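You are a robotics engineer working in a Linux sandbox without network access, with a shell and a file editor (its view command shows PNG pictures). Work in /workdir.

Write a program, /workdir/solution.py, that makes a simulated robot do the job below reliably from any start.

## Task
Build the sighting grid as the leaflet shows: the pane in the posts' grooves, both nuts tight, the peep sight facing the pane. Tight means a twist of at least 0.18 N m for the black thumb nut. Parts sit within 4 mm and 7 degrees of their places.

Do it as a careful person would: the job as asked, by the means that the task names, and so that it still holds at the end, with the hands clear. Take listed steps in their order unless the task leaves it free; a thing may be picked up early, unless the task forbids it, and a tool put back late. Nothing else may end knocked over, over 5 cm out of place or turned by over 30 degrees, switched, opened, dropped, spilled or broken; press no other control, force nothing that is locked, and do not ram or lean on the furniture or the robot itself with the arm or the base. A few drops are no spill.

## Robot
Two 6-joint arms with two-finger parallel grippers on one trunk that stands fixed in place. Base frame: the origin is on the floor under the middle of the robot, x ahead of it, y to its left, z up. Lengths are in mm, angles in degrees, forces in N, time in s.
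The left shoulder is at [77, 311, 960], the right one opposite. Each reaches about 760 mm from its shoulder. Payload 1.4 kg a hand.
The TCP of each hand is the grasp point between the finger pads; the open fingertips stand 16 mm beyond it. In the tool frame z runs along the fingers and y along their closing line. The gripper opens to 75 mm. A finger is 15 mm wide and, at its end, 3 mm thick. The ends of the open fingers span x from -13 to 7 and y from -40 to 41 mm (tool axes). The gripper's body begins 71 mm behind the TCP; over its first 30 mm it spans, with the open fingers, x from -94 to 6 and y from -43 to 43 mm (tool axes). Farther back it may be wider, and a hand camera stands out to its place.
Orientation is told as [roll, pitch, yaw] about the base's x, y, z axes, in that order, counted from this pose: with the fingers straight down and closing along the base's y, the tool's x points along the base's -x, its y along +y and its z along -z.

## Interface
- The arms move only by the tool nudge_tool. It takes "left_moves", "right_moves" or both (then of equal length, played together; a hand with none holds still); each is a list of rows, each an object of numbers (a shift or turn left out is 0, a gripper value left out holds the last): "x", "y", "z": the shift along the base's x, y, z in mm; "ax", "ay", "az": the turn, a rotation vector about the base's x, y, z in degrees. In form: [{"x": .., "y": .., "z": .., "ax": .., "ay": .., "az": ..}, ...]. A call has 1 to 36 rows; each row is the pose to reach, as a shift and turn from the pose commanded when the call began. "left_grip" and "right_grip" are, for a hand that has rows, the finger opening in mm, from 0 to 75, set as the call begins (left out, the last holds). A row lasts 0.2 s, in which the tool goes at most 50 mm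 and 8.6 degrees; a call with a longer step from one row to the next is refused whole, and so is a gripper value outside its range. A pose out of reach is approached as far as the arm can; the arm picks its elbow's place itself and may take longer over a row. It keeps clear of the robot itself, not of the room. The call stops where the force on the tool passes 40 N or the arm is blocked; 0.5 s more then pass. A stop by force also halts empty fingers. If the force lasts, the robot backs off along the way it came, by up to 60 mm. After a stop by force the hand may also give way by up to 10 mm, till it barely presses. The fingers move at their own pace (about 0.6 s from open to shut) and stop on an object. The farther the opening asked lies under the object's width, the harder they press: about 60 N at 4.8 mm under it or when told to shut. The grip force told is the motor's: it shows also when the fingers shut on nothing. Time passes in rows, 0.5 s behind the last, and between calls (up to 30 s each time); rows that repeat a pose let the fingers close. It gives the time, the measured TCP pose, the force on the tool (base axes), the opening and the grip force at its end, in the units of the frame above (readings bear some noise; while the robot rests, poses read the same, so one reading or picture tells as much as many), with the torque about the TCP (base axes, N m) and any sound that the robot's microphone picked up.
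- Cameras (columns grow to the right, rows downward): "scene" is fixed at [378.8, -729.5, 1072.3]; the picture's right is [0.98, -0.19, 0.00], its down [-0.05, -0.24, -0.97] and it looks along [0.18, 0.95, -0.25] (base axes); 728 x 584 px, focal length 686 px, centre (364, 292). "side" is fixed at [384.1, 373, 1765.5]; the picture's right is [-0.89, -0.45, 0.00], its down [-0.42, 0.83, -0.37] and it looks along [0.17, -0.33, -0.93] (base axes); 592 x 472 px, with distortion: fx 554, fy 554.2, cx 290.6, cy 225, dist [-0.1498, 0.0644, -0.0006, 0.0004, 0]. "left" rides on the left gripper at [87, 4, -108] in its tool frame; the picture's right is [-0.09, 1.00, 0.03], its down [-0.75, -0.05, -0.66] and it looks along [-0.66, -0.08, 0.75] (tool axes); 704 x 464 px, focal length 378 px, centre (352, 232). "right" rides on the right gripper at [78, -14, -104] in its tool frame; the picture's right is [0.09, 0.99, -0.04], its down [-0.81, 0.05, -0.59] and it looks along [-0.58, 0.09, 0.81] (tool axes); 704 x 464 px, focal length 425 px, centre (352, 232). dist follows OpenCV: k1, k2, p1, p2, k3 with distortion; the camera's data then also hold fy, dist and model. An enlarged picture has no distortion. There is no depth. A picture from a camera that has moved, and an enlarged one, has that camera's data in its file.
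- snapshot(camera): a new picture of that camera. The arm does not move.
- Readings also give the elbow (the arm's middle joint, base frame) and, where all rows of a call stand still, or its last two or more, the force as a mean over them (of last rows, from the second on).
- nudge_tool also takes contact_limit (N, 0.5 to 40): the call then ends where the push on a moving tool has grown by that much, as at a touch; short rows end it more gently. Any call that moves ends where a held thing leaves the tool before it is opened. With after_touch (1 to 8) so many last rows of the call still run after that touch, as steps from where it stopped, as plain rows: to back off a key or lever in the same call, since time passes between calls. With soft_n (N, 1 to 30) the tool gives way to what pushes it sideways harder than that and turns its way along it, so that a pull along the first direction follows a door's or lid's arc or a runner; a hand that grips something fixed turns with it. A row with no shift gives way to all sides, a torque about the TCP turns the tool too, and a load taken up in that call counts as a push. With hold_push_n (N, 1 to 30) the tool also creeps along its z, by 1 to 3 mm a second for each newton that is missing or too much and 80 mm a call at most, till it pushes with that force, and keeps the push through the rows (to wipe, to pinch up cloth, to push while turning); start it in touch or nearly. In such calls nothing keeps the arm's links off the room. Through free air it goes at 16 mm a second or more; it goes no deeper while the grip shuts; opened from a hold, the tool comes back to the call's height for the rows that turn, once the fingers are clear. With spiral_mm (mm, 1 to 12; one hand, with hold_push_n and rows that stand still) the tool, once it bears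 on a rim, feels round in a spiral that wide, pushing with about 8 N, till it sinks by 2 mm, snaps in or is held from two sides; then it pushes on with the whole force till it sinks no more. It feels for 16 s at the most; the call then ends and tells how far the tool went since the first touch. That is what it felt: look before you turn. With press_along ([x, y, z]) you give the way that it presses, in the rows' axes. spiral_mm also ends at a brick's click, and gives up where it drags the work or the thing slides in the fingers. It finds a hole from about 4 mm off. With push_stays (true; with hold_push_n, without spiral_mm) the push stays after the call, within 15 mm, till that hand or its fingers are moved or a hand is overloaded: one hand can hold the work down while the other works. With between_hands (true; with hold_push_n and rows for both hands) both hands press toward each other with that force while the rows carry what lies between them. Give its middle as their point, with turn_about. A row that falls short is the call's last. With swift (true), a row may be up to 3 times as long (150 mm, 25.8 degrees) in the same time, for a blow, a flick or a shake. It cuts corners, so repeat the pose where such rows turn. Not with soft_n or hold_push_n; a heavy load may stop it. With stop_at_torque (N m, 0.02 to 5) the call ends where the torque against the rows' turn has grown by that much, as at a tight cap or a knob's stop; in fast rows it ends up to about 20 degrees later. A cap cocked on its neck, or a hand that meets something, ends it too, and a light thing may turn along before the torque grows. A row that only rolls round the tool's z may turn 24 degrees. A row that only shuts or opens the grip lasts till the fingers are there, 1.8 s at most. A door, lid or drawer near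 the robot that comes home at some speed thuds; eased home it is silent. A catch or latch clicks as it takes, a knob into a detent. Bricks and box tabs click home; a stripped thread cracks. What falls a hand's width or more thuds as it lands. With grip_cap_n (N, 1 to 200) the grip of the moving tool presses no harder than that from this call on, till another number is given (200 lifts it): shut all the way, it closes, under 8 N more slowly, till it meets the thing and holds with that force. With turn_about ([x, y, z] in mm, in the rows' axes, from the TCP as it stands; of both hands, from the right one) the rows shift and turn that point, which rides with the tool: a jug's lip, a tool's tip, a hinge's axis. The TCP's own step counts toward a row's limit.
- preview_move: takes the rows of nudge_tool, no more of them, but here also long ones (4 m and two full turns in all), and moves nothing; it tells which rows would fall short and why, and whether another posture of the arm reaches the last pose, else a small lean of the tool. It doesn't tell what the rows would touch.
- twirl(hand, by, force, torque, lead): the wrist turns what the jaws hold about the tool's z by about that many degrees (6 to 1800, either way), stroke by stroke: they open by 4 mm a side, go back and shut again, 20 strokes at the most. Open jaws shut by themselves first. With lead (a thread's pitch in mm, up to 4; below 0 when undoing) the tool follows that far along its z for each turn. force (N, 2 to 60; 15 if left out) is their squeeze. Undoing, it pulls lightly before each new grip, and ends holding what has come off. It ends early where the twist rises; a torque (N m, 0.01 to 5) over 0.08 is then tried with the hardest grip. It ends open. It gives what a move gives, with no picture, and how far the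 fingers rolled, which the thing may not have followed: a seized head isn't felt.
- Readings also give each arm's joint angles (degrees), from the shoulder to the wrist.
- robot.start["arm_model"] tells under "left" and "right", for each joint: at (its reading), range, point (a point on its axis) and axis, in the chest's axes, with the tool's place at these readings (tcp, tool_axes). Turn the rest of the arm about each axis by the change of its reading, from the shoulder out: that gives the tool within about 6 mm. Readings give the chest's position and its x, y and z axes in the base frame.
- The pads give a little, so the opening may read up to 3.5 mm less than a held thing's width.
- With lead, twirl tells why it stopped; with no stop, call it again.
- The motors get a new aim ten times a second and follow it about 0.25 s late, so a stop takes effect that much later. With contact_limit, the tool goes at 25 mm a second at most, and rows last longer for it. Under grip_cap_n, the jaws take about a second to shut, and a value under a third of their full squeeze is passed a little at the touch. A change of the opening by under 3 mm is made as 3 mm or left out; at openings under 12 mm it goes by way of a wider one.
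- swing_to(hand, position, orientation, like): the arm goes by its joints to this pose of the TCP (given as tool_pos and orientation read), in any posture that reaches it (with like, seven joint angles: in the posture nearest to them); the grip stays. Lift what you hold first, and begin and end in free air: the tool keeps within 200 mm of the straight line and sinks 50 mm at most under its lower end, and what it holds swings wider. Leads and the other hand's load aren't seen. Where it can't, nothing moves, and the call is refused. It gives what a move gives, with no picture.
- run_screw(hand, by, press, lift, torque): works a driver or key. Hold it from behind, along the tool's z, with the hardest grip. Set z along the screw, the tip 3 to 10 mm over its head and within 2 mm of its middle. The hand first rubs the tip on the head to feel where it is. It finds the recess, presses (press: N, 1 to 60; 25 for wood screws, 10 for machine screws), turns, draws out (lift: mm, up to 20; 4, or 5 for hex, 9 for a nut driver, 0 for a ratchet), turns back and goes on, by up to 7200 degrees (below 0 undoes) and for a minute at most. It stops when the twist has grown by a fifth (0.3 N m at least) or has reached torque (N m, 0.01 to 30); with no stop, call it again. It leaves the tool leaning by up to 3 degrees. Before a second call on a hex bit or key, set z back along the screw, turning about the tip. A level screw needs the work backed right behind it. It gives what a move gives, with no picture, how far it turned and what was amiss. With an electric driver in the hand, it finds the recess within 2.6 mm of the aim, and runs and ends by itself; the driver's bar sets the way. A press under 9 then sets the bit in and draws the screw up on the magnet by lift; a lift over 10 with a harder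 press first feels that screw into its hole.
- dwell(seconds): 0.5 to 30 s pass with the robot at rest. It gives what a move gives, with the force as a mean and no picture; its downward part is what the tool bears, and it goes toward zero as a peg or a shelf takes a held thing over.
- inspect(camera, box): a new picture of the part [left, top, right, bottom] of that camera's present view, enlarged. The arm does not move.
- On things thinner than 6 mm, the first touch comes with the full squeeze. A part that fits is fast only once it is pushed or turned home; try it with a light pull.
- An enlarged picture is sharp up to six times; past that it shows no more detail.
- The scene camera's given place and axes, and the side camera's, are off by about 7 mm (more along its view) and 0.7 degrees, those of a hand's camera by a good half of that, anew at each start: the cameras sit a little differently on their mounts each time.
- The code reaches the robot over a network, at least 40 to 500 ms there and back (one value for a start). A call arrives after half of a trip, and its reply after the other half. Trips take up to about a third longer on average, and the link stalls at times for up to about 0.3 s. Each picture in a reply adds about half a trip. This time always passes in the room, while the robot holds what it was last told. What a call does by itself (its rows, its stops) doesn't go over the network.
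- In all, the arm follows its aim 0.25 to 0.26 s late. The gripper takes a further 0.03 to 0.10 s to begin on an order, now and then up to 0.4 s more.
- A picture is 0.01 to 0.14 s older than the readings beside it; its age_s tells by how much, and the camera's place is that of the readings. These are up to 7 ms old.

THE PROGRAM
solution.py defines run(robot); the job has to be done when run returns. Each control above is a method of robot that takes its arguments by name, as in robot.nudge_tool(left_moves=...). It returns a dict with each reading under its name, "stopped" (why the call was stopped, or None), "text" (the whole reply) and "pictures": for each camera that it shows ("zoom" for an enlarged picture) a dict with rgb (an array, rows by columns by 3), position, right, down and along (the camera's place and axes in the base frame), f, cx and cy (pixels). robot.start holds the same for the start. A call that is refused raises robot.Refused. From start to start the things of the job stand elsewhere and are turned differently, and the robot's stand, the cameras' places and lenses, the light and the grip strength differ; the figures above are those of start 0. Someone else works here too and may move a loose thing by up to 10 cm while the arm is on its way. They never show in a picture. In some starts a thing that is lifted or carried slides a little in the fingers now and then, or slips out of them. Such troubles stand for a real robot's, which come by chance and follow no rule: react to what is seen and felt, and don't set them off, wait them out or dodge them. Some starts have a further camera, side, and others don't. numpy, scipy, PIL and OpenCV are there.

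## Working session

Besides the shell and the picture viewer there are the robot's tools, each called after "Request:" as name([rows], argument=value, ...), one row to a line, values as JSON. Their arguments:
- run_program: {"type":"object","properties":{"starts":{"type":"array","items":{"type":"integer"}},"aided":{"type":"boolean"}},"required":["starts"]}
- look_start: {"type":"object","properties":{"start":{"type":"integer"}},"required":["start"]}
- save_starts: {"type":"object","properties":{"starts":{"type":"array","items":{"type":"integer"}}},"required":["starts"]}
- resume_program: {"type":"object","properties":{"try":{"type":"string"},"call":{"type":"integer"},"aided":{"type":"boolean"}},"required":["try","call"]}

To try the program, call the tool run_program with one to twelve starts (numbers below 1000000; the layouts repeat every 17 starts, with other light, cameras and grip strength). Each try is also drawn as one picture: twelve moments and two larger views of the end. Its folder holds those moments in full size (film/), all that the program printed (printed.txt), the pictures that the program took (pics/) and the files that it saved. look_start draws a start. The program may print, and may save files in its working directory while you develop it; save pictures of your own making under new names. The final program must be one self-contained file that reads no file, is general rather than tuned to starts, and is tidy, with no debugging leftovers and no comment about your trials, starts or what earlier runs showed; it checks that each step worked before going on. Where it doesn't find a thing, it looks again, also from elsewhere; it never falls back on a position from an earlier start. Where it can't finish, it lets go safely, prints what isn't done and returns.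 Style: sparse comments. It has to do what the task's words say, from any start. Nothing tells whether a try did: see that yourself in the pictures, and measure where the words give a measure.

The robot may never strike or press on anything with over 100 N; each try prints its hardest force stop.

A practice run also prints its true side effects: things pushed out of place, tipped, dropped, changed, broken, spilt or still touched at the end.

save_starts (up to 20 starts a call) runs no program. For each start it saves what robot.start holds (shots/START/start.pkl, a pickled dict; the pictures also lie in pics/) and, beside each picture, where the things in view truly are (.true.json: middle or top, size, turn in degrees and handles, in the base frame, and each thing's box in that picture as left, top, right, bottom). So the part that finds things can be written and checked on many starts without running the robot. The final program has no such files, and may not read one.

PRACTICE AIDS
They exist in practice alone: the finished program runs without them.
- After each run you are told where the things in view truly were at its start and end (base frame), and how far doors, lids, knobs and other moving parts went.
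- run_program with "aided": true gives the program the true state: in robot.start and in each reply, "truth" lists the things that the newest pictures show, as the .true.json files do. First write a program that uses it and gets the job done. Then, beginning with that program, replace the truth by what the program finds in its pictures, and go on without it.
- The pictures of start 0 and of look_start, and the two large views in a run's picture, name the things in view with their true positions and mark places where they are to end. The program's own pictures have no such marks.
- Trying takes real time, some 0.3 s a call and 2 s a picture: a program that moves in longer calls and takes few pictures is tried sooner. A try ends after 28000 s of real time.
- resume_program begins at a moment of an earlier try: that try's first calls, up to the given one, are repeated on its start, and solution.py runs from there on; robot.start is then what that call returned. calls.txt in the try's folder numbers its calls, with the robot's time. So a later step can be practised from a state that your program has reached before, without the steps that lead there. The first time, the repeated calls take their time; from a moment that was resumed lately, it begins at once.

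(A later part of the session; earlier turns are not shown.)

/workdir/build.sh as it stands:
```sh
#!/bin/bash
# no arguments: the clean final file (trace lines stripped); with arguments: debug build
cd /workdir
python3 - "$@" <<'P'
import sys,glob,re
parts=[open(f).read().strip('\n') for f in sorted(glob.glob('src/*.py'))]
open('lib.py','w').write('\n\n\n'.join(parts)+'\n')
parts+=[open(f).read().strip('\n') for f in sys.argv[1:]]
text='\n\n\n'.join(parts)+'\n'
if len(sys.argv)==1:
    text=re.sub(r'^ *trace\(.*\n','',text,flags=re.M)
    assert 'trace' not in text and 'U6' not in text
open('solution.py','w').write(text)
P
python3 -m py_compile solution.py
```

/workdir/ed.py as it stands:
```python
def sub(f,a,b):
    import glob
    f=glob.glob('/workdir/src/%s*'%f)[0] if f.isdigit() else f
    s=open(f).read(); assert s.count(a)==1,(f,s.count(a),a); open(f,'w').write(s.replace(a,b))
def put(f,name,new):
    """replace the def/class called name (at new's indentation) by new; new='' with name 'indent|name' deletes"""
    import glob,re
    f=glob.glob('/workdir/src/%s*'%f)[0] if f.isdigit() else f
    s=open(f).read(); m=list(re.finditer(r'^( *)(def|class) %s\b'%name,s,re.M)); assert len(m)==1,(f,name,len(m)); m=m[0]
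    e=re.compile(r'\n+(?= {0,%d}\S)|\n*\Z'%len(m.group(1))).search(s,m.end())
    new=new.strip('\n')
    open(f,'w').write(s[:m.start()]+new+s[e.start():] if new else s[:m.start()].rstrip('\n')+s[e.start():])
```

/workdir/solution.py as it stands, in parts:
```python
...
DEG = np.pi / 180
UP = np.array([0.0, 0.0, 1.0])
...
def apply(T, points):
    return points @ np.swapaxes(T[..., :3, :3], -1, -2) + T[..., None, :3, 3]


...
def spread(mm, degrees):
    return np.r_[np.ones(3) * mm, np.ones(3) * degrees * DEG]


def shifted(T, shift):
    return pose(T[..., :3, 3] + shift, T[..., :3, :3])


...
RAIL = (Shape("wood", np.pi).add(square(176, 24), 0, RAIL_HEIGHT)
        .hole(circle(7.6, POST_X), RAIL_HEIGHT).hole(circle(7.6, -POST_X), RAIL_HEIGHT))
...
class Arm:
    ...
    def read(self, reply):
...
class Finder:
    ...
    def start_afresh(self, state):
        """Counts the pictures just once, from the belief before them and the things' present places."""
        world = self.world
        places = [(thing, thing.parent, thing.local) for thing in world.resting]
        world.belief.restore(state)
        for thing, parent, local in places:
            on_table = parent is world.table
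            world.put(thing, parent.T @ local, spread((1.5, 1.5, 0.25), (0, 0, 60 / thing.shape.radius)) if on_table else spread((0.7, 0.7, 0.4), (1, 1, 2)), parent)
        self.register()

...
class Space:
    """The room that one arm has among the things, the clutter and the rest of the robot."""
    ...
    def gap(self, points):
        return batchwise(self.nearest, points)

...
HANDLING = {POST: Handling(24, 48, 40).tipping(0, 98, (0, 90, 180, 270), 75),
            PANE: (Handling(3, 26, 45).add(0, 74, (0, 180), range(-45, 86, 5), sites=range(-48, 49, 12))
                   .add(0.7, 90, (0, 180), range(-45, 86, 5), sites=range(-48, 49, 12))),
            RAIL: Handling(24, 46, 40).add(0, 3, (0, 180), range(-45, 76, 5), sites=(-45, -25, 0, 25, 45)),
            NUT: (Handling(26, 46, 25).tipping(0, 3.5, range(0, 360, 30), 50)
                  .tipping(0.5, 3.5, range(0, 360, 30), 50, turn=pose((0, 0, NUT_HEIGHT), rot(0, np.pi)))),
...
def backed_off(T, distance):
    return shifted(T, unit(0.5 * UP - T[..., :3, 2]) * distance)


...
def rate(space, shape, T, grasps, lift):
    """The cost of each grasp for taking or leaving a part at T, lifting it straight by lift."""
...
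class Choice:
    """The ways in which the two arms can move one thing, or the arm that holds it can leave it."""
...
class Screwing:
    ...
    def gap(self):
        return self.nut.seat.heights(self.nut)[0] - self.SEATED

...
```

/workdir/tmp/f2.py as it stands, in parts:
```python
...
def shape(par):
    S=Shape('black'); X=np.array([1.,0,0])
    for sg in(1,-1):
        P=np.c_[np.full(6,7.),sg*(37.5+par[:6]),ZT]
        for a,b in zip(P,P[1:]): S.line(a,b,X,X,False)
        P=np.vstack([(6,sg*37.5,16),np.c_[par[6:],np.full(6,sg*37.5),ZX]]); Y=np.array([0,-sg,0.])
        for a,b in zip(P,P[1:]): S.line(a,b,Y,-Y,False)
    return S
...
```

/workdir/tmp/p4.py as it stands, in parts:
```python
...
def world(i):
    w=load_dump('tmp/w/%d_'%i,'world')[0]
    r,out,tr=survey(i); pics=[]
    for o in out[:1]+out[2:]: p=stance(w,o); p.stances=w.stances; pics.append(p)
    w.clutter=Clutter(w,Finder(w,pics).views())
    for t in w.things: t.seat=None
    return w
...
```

```bash
cd /workdir && cat src/87_tow.py src/90_job.py
```

```text
class Towing:
    """Draws a nut or the rail over the table, under the shut fingertips, to where it can be taken."""

    DISTANCES = (25, 52, 80)
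    ANGLES = np.array(list(itertools.product(range(0, 360, 15), (-15, 15, 30, 42), (0, 25, -25, 40, -40, 50, -50, 58, -58)))) * DEG

    def __init__(self, worker, thing):
        self.worker, self.world, self.thing = worker, worker.world, thing
        self.arm = self.means = self.poses = None
        if not thing.seat and (now := self.hardship(thing.T)) > 4.5:
            self.plan(now - 1)

    @property
    def loose(self):
        return [part for part in self.world.things if part.shape in HANDLING and not part.seat and part is not self.thing]

    def plan(self, best):
        """Looks for a pull that costs less than best."""
        for distance, hole, way in itertools.product(self.DISTANCES, self.thing.shape.holes, np.c_[circle(2), np.zeros(24)]):
            poses, cost = self.course(hole, way, distance), distance / 200
            if cost < best and self.has_room(poses) and (cost := cost + self.hardship(poses[-1])) < best:
                cleared = self.in_the_way(poses)
                for effort, arm, means in self.pulls(hole, way * distance, cleared):
                    if (total := cost + effort + 0.7 * len(cleared)) < best:
                        best, self.arm, self.means, self.poses = total, arm, means, poses

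    def contact(self, hole, way):
        """Where the fingertips press: on top, and so far back that the part doesn't tip."""
        thing = self.thing
        if tilt_of(thing.T) < 0.2:
            return at(thing.T, hole) - 8 * way
        return np.r_[thing.middle[:2], apply(thing.T, thing.shape.corners)[:, 2].max()]

    def hardship(self, T):
        """How awkward it is to take the part at T."""
        shape, how = self.thing.shape, HANDLING[self.thing.shape]
        return min(8, *(rate(Space(self.world, arm, [self.thing], True), shape, T, how.grasps[how.costs < 0.5] @ lean, 16).min() + 2 * (k > 0)
                        for arm in self.world.arms for k, lean in enumerate(Choice.LEANS)))

    def course(self, hole, way, distance):
        """The thing's poses on its way. It turns in behind the hole, as a trailer does."""
        T, gone = self.thing.T, np.linspace(0, distance, 6)[1:]
        angle = wrap(np.arctan2(way[1], way[0]) - np.arctan2(hole[1], hole[0]) - yaw_of(T))
        turns = angle - 2 * np.arctan(np.tan(angle / 2) * np.exp(-gone * norm(hole[:2]) / 148 ** 2))
        return pose(at(T, hole) + np.outer(gone, way), rot(2, turns) @ T[:3, :3]) @ pose(-hole)

    def has_room(self, poses):
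        """Whether the thing stays on the table and clear of all that can't be taken out of its way."""
        world, shape = self.world, self.thing.shape
        space = Space(world, world.arms[0], [self.thing, *self.loose], True)
        track = apply(poses, shape.sketch) * (1, 1, 0) + (space.floor + 15) * UP
        return space.gap(track).min() > 5 and world.clutter.room_at(apply(poses[-1], np.array(shape.holes))).min() > 16

    def swept(self, poses):
        return [(T, *self.thing.shape.boxes[0]) for T in poses]

    def in_the_way(self, poses):
        return [part for part in self.loose if Boxes(self.swept(poses)).distance(apply(part.T, part.shape.sketch)).min() < 22]

    def pulls(self, hole, shift, cleared):
        """For each arm that can pull, the effort and the tool's pose in the thing's frame."""
        azimuth, tilt, lean = self.ANGLES.T
        R = rot(2, azimuth) @ rot(0, lean) @ rot(1, -tilt) @ FINGERS_DOWN
        corner = np.c_[np.where(tilt > 0, 7, -4.6), -2 * np.sign(lean), np.full(len(R), 16)]
        tool = pose(self.contact(hole, unit(shift)), R) @ pose(-corner)
        stages = np.stack([backed_off(shifted(tool, 9 * UP), 50), tool, shifted(tool, shift), backed_off(shifted(tool, shift + 15 * UP), 50)], 1)
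        for arm in self.world.arms:
            (q, cost), space = strain(arm, stages), Space(self.world, arm, [self.thing, *cleared], True)
            cost = cost.max(1) + 0.6 * np.abs(lean) + 0.5 * (tilt - 0.6) ** 2
            good = np.flatnonzero(cost < 4)
            if len(good):
                gap = space.clearance(q[good].reshape(-1, 6), 0).reshape(len(good), -1).min(1)
                cost = cost[good] + np.where(gap > 4, 4 * np.exp(-np.abs(gap) / 5), np.inf)
                yield cost.min(), arm, inv(self.thing.T) @ tool[good[cost.argmin()]]

    def run(self):
        worker, arm, thing, hook = self.worker, self.arm, self.thing, self.means
        tips = at(hook, (0, 0, 16))
        shift = at(self.poses[-1], tips) - at(thing.T, tips)
        weight = 6.5e-6 * np.ptp(thing.shape.corners, axis=0).prod()
        trace("===== tow", thing.name, arm.side, tips, shift, thing.place, int(yaw_of(thing.T) / DEG), self.poses[-1][:3, 3], int(yaw_of(self.poses[-1]) / DEG))
        worker.park(arm.other)
        worker.approach(arm, thing, inv(thing.T) @ shifted(thing.T @ hook, 9 * UP), 0)
        start = thing.T @ hook
        arm.slide(start, 4, press=-3 * UP, relax=False)
        arm.glide(arm.line(start, shifted(start, shift))[0][1:], 6, press=0.43 * (4.5 + weight) * unit(shift) - 4.5 * UP)
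        end = np.r_[at(arm.T, (0, 0, 16))[:2], at(thing.T, tips)[2]]
        arm.slide(shifted(arm.T, 15 * UP), 6)
        arm.slide(backed_off(arm.T, 50))
        arm.jaws(75)
        self.check(pose(end, rot(2, DEG * np.array([0, -8, 8, -16, 16])) @ self.poses[-1][:3, :3]) @ pose(-tips))

    def check(self, poses):
        """Finds the thing near one of the poses that it may have ended in."""
        thing = self.thing
        pictures = self.worker.pictures_of(self.arm, poses[0, :3, 3], 100 + 3 * thing.shape.radius)
        if not self.world.choose(pictures, thing, poses, spread((6, 6, 0), (0, 0, 4)), 0.35, 0.5):
            raise Setback(f"the {thing.name} isn't seen where it was drawn to")
        trace("TOWED", thing.place, int(yaw_of(thing.T) / DEG))


class Raking(Towing):
    """Sweeps a nut along with the side of the loose rail, which reaches in where no hand has room."""

    DISTANCES = (60, 80, 105)
    RUN_UP = 10

    def in_the_way(self, poses):
        return [part for part in super().in_the_way(poses) if part.shape is not RAIL]

    def rails(self):
        return [Choice(self.world, part) for part in self.world.things if part.shape is RAIL and not (part.seat and part.seat.depth)]

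    def pulls(self, hole, shift, cleared):
        """For each way to sweep with an end of the rail, the effort, the arm, and the move with the rail's track."""
        world, way, gone = self.world, unit(shift), np.linspace(0, 1, 7)
        behind = np.r_[self.thing.middle[:2], world.table.place[2] + 3] - (26 + self.RUN_UP) * way
        for choice, end, swing, turn in itertools.product(self.rails, (-62, -46, 46, 62), (0, 12, 22), (0, np.pi)):
            yaws = np.arctan2(way[1], way[0]) + np.pi / 2 + np.sign(end) * swing * DEG * (2 * gone - 1)
            track = pose(behind + np.outer(gone, shift + self.RUN_UP * way), rot(2, yaws)) @ upright(end, 0, 0, turn)
            if Space(world, world.arms[0], [self.thing, choice.thing, *cleared], True).gap(apply(track, RAIL.sketch) + 10 * UP).min() > 10:
                start = spot(RAIL, world.table, track[0]), track[0]
                if move := choice.best([start], [np.max([choice.costs(T, 25) for T in track[::3]], 0)]):
                    yield move.cost + swing / 50, move.arm, (move, track)

    def run(self):
        worker, arm, (move, track) = self.worker, self.arm, self.means
        trace("===== rake", arm.side, self.thing.place, self.poses[-1, :3, 3], (yaw_of(track[[0, -1]]) / DEG).round(), move.grip[:3, 3], round(move.cost, 1))
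        worker.park(arm.other)
        worker.pick(move)
        worker.travel(arm, arm.inverse(move.above(22) @ inv(arm.load.local))[0])
        worker.see_load(arm, [self.world.locate(arm)])
        tools = track @ inv(arm.load.local)
        arm.slide(tools[0], 6)
        arm.glide(arm.inverse(tools[1:])[0], 5)
        arm.glide(arm.inverse(shifted(tools[-2:-4:-1], np.outer((0, 25), UP)))[0], 8)
        self.check(shifted(self.poses[-1], np.outer((0, -12, 12), track[-1, :3, 0])))


class BaseTowing(Towing):
    """Draws the empty base, by fingertips in one of its sockets, to where the later steps are within reach."""

    DISTANCES = (50, 80, 110, 140, 170)

    def panes(self):
        return [Choice(self.world, thing) for thing in self.world.things if thing.shape is PANE]

    def contact(self, hole, way):
        return at(self.thing.T, hole) - 5 * UP

    def hardship(self, T):
        """How awkward the nuts and the pane are with the base at T."""
        arms, posts = self.world.arms, apply(T, np.array([(-POST_X, POST_Y, 0), (POST_X, POST_Y, 0)]))
        cost = np.exp((cdist(posts[:, :2], [arm.chain.root[:2] for arm in arms]).min(1) - 590) / 25).sum()
        for choice in self.panes:
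            tool = T @ upright(0, POST_Y, [[[BASE_TOP + 10]], [[BASE_TOP + 120]]], [[0], [np.pi]]) @ choice.grasps
            cost += min(8, *((taking + strain(arm, tool)[1].mean(0)).min() for arm, taking in zip(arms, choice.taking)))
        return cost
TOUR = np.array([(30, 5, 90, 70, -15, -5), (40, -5, 90, 80, 0, 55), (30, 20, 78, 85, 0, 0),
                 (20, 5, 90, 70, -15, -80), (-15, 0, 95, 80, -10, -60), (-25, -5, 95, 70, 0, -100)]) * DEG
PARTS = (("post", POST), ("post", POST), ("pane", PANE), ("rail", RAIL), ("nut", NUT), ("nut", NUT),
         ("stem", STEM), ("peep sight", PEEP))


class Job(Worker):
    """Follows the leaflet, and takes stock anew whenever a step goes wrong."""

    PATIENCE = 12

    def __init__(self, robot):
        super().__init__(robot)
        self.base, self.holder, self.stand, *self.parts = (
            Thing(name, shape, self.world.table)
            for name, shape in (("base", BASE), ("post holder", HOLDER), ("pane holder", STAND), *PARTS))
        self.failed, self.tight, self.homes, self.tows = [], [], {}, collections.Counter()

    def occupant(self, seat):
        return next((part for part in self.world.things if part.seat and part.seat.name == seat.name), None)

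    def seats(self):
        """The seats in the leaflet's order. Each may be asked for once those before it are filled."""
        sockets = [post_socket(self.base, index) for index in (0, 1)]
        yield from sockets
        posts = [self.occupant(seat) for seat in sockets]
        yield from (grooves(posts), studs(posts), stud(posts[0], 0), stud(posts[1], 1))
        foot = socket("in the base", STEM, self.base, 0, STEM_Y)
        yield foot
        yield pin(self.occupant(foot), self.base)

    def pending(self):
        """The first seat that is empty or whose nut isn't tight, or None."""
        for seat in self.seats():
            part = self.occupant(seat)
            if not part or part.shape is NUT and part not in self.tight:
                return seat
        return None

    def is_free(self, seat, shape):
        """Whether a seat is there to take a part of some shape."""
        things = self.world.things
        return (seat.shape is shape and all(host in things for host in seat.hosts)
                and not any(part.seat and part.shape is shape and norm(part.place - seat.where()[:3, 3]) < 20 for part in things))

    def free_homes(self, shape):
        """The empty places in the holders that such parts came from, in all the turns that fit."""
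        return [seat.turned(quarters * np.pi / 2) for seat in self.homes.values()
                if self.is_free(seat, shape) for quarters in range(4 if shape is POST else 1)]

    def tour(self, variation):
        """Takes pictures of the whole table."""
        world = self.world
        for arm in world.arms:
            with contextlib.suppress(Setback):
                self.park(arm)
        pictures = [world.snapshot(camera) for camera in world.fixed]
        for arm in (arm for arm in world.arms if not arm.load):
            for stop in TOUR + variation * DEG * self.rng.uniform((-15, 0, -15, -25, -20, -20), (15, 15, 0, 0, 20, 20), TOUR.shape):
                with contextlib.suppress(Setback):
                    self.travel(arm, stop * arm.chain.sense[[0, 1, 1, 1, 0, 0]], 75)
                    pictures.append(world.snapshot(arm.side))
        return pictures

    def survey(self):
        """Finds everything that is not where it was believed to be."""
        world, everything = self.world, [self.base, self.stand, self.holder, *self.parts]
        for tours in range(3):
            if world.things:
                world.belief.unlearn(0.3 if tours else 0.1)
                self.unsettle(*world.resting, by=2)
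            finder, start = Finder(world, self.tour(tours > 0), tours), world.belief.state()
            if world.things:
                finder.register()
            elif not finder.first(self.base):
                continue
            for group in (everything[:7], everything[7:]):
                if [thing for thing in group if not finder.confirms(thing) and self.search(finder, thing)]:
                    finder.start_afresh(start)
            world.clutter = Clutter(world, finder.views())
            world.belief.restore(finder.sound)
            trace("SURVEY", [thing.name for thing in everything if thing not in world.things], truth_check(world))
            if all(thing in world.things for thing in everything):
                return

    def search(self, finder, thing):
        """Looks for a thing in the seats where it may be, then on the table. What it holds goes with it."""
        world = self.world
        riders = [other for other in world.things if other.rests_on(thing)]
        world.forget(thing, *riders)
        seats = [thing.seat] + [move.seat for move in self.failed[-1:] if move.thing is thing]
        seats += [berth(host, index) for host in world.things for index in range(len(host.shape.berths))]
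        if finder.among(thing, [seat for seat in seats if seat and seat.hosts and self.is_free(seat, thing.shape)]):
            if thing.seat.hosts[0] is self.holder:
                world.turn_right(finder.pictures, thing, 4)
        elif thing.shape.rests and finder.find(thing):
            thing.seat = None
            if thing.shape.marks:
                world.turn_right(finder.pictures, thing, 4 if thing.shape is POST else 2)
        else:
            return False
        if not thing.shape.berths:
            world.things += riders
        return True

    def gets_shut_in(self, part):
        """Whether the finished frame would keep the hands from a part."""
        frame = self.base.T, np.array([-88, 36, 0]), np.array([88, 60, 165])
        return Choice(self.world, part, planned=[frame]).taking.min() > Choice(self.world, part).taking.min() + 1

    def put_aside(self, parts, planned=(), shelving=True):
        """Takes one of some parts out of the way, and tells whether it could. The rail may wait on the base."""
        for part in parts:
            choice = Choice(self.world, part, self.failed)
            on_base = choice.into([shelf(self.base)] * (part.shape is RAIL))
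            move = shelving and on_base or choice.into(choice.spots(part.shape.rests[:1], planned)) or on_base
            if move:
                self.attempt(move)
                return True
        return False

    def put_away(self, thing):
        """The best move that rids a hand of its load."""
        choice = Choice(self.world, thing)
        return choice.into(self.free_homes(thing.shape)) or choice.into(choice.spots(thing.shape.rests))

    def move_on(self, thing, seat):
        """What to do with a thing that is still in the hand: by turns, try its seat again or put it away."""
        again = Choice(self.world, thing).into([seat]) if thing.shape is seat.shape else None
        if again and sum(move.thing is thing for move in self.failed) % 2:
            return again
        return self.put_away(thing) or again

    def spare(self, seat):
        """The parts that could fill a seat."""
        placed = [self.occupant(earlier) for earlier in itertools.takewhile(lambda s: s.name != seat.name, self.seats())]
        return [part for part in self.world.things if part.shape is seat.shape and part not in placed]

    def move_toward(self, seat):
        choices = [Choice(self.world, part, self.failed) for part in self.spare(seat)]
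        moves = [choice.into([seat]) for choice in choices]
        if not any(move and move.cost < 5 for move in moves):
            wrongly = [seat.turned(quarters * np.pi / 2, "turned wrongly " + seat.name) for quarters in (1, 2, 3)]
            stopovers = wrongly + self.free_homes(POST) if seat.shape is POST else []
            moves = [choice.toward(seat, stopovers) for choice in choices]
        return min(filter(None, moves), key=lambda move: move.cost, default=None)

    def attempt(self, move):
        seat = move.thing.seat
        if seat and seat.hosts[0].shape.berths:
            self.homes.setdefault(seat.name, seat.turned(yaw_of(inv(seat.where()) @ move.thing.T)))
        try:
            self.carry(move)
        except Setback:
            self.failed.append(move)
            raise

    def tow(self, things):
        """Tows one of some things that lies awkwardly, or clears its way. Tells whether it did."""
        for thing in (thing for thing in things if self.tows[thing] < 3):
            for kind in {BASE: [BaseTowing], RAIL: [Towing], NUT: [Raking, Towing]}.get(thing.shape, []):
                towing = kind(self, thing)
                if not towing.arm:
                    continue
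                if parts := towing.in_the_way(towing.poses):
                    return self.put_aside(parts, towing.swept(towing.poses), thing is not self.base)
                self.tows[thing] += 1
                towing.run()
                return True
        return False

    def prepare(self):
        """Does one thing that is best done while the base is empty, and tells whether there was one."""
        loose = [part for part in self.parts if part in self.world.things and not part.seat]
        return self.tow([self.base, *loose]) or self.put_aside(filter(self.gets_shut_in, loose))

    def advance(self, seat):
        """Does the next thing toward filling a seat, or tightens the nut that is in it."""
        nut, load = self.occupant(seat), next((arm.load for arm in self.world.arms if arm.load), None)
        if nut:
            Screwing(self, nut).run()
            self.tight.append(nut)
        elif load or seat.name != next(self.seats()).name or not self.prepare():
            move = self.move_on(load, seat) if load else self.move_toward(seat)
            if (not move or move.cost > 5) and not load and self.tow(self.spare(seat)):
                return
            if not move:
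                raise Setback(f"the part that goes {seat.name} is not found within reach")
            self.attempt(move)

    def withdraw(self):
        """Backs the hands off the work."""
        for arm in self.world.arms:
            if arm.load and (arm.lost or arm.opening < 0.4 * HANDLING[arm.load.shape].width):
                arm.load.attach(self.world.table)
                self.world.forget(arm.load)
                arm.load = None
            with contextlib.suppress(Setback):
                if not arm.load:
                    arm.jaws(min(arm.opening + 22, 75) if arm.grip < 20 else arm.grip)
                if Space(self.world, arm).clearance(arm.q[None], arm.opening)[0] < 12:
                    arm.slide(backed_off(arm.T, 40))

    def build(self):
        """Goes on until a survey leaves nothing to do, or one seat has taken too many attempts."""
        for arm in self.world.arms:
            self.world.fit([arm.view], *arm.fingers.values())
        self.survey()
        attempts = collections.Counter()
        while self.base in self.world.things and (seat := self.pending()) and attempts[seat.name] < self.PATIENCE:
            attempts[seat.name] += 1
            try:
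                self.advance(seat)
                if self.pending():
                    continue
            except Setback as setback:
                print(f"Setback: {setback}.")
                trace("SETBACK", setback)
                self.withdraw()
            self.survey()

    def leave(self):
        """Sets down what the hands still hold, and takes them clear of the work."""
        for arm in self.world.arms * 2:
            with contextlib.suppress(Setback):
                if arm.load:
                    choice = Choice(self.world, arm.load)
                    move = self.put_away(arm.load) or choice.into(choice.spots([(np.eye(4), 2 * np.pi)]))
                    if move:
                        self.carry(move)
                self.park(arm)

    def report(self):
        if self.base not in self.world.things:
            return "Not done: the base is not found."
        seat = self.pending()
        if not seat:
            return "The sighting grid is built and both nuts are tight."
        what = "tightening the nut" if self.occupant(seat) else "putting the " + next(n for n, shape in PARTS if shape is seat.shape)
        return f"Not done: {what} {seat.name}, and the steps after that."


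def run(robot):
    job = Job(robot)
    job.build()
    job.leave()
    print(job.report())
```

```bash
cd /workdir && ./build.sh && python3 - <<'P'
import ast,re,collections
src=open('solution.py').read()
tree=ast.parse(src)
words=collections.Counter(re.findall(r'[A-Za-z_]\w*',src))
# names defined once and never used
for node in ast.walk(tree):
    if isinstance(node,(ast.FunctionDef,ast.ClassDef)) and words[node.name]==1: print('unused def',node.name)
loads=collections.Counter(); stores=collections.Counter()
for node in ast.walk(tree):
    if isinstance(node,ast.Attribute):
        (loads if isinstance(node.ctx,ast.Load) else stores)[node.attr]+=1
    if isinstance(node,ast.Name) and isinstance(node.ctx,ast.Load): loads[node.id]+=1
print('attrs never read',[a for a in stores if not loads[a]])
for node in tree.body:
    if isinstance(node,ast.Assign):
        for n in ast.walk(node):
            if isinstance(n,ast.Name) and isinstance(n.ctx,ast.Store) and not loads[n.id]: print('unused const',n.id)
    if isinstance(node,(ast.Import,ast.ImportFrom)):
        for a in node.names:
            if not loads[a.asname or a.name]: print('unused import',a.name)
    if isinstance(node,ast.ClassDef):
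        for m in node.body:
            if isinstance(m,ast.Assign):
                for n in ast.walk(m):
                    if isinstance(n,ast.Name) and isinstance(n.ctx,ast.Store) and not loads[n.id]: print('unused class const',n.id)
for f in ast.walk(tree):
    if isinstance(f,ast.FunctionDef):
        L={n.id for n in ast.walk(f) if isinstance(n,ast.Name) and isinstance(n.ctx,ast.Load)}
        S={n.id for n in ast.walk(f) if isinstance(n,ast.Name) and isinstance(n.ctx,ast.Store)}|{a.arg for a in f.args.args}
        u=[s for s in S-L if s not in('_','self')]
        if u: print(f.name,u)
print(len(src.splitlines()),'lines; longest',sorted((len(l) for l in src.splitlines()))[-12:])
print([l for l in src.splitlines() if '#' in l])
print(re.findall(r'.*(?:truth|open\(|trace|print\().*',src))
P
awk 'length>135 {print FILENAME": "FNR": "length}' solution.py
```

```text
unused def __len__
attrs never read []
pulls ['hole']
contact ['way']
2488 lines; longest [130, 131, 131, 132, 132, 132, 133, 133, 139, 142, 145, 165]
["                # A stop sets the idle arm's command to its measured pose, too.", '        # One belief that suits all pictures at once serves the search, but strains what is learnt of the arms.', '        # Wide things that show no top are the leaflets, which lean back.', '        # The robot keeps off its trunk by its own readings, which differ from the true angles.', '# What may have become of a load: mm sunk, mm slid about, degrees of unseen play in the arm, and how unlikely that is.']
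['                print(f"Setback: {setback}.")', '    print(job.report())']
solution.py: 1296: 165
solution.py: 2121: 142
solution.py: 2150: 145
solution.py: 2204: 139
```

```bash
cd /workdir && python3 - <<'P'
from ed import *
sub('65','''            on_table = parent is world.table
            world.put(thing, parent.T @ local, spread((1.5, 1.5, 0.25), (0, 0, 60 / thing.shape.radius)) if on_table else spread((0.7, 0.7, 0.4), (1, 1, 2)), parent)
''','''            on_table, seated = spread((1.5, 1.5, 0.25), (0, 0, 60 / thing.shape.radius)), spread((0.7, 0.7, 0.4), (1, 1, 2))
            world.put(thing, parent.T @ local, on_table if parent is world.table else seated, parent)
''')
sub('87','''    ANGLES = np.array(list(itertools.product(range(0, 360, 15), (-15, 15, 30, 42), (0, 25, -25, 40, -40, 50, -50, 58, -58)))) * DEG
''','''    ANGLES = DEG * np.array(list(itertools.product(range(0, 360, 15), (-15, 15, 30, 42),
                                                   (0, 25, -25, 40, -40, 50, -50, 58, -58))))
''')
sub('87','''        shape, how = self.thing.shape, HANDLING[self.thing.shape]
        return min(8, *(rate(Space(self.world, arm, [self.thing], True), shape, T, how.grasps[how.costs < 0.5] @ lean, 16).min() + 2 * (k > 0)
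                        for arm in self.world.arms for k, lean in enumerate(Choice.LEANS)))
''','''        shape, how = self.thing.shape, HANDLING[self.thing.shape]
        spaces = [Space(self.world, arm, [self.thing], True) for arm in self.world.arms]
        return min(8, *(rate(space, shape, T, how.grasps[how.costs < 0.5] @ lean, 16).min() + 2 * (k > 0)
                        for space in spaces for k, lean in enumerate(Choice.LEANS)))
''')
sub('87','''        stages = np.stack([backed_off(shifted(tool, 9 * UP), 50), tool, shifted(tool, shift), backed_off(shifted(tool, shift + 15 * UP), 50)], 1)
''','''        stages = np.stack([backed_off(shifted(tool, 9 * UP), 50), tool, shifted(tool, shift),
                           backed_off(shifted(tool, shift + 15 * UP), 50)], 1)
''')
sub('87','''            if Space(world, world.arms[0], [self.thing, choice.thing, *cleared], True).gap(apply(track, RAIL.sketch) + 10 * UP).min() > 10:
''','''            space = Space(world, world.arms[0], [self.thing, choice.thing, *cleared], True)
            if space.gap(apply(track, RAIL.sketch) + 10 * UP).min() > 10:
''')
P
./build.sh && cp solution.py bak/solution049.py; python3 -c "
for s in range(2000,2040): print(s, s%17, end=' | ')"; grep -c trace solution.py
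```

```text
2000 11 | 2001 12 | 2002 13 | 2003 14 | 2004 15 | 2005 16 | 2006 0 | 2007 1 | 2008 2 | 2009 3 | 2010 4 | 2011 5 | 2012 6 | 2013 7 | 2014 8 | 2015 9 | 2016 10 | 2017 11 | 2018 12 | 2019 13 | 2020 14 | 2021 15 | 2022 16 | 2023 0 | 2024 1 | 2025 2 | 2026 3 | 2027 4 | 2028 5 | 2029 6 | 2030 7 | 2031 8 | 2032 9 | 2033 10 | 2034 11 | 2035 12 | 2036 13 | 2037 14 | 2038 15 | 2039 16 | 0
```

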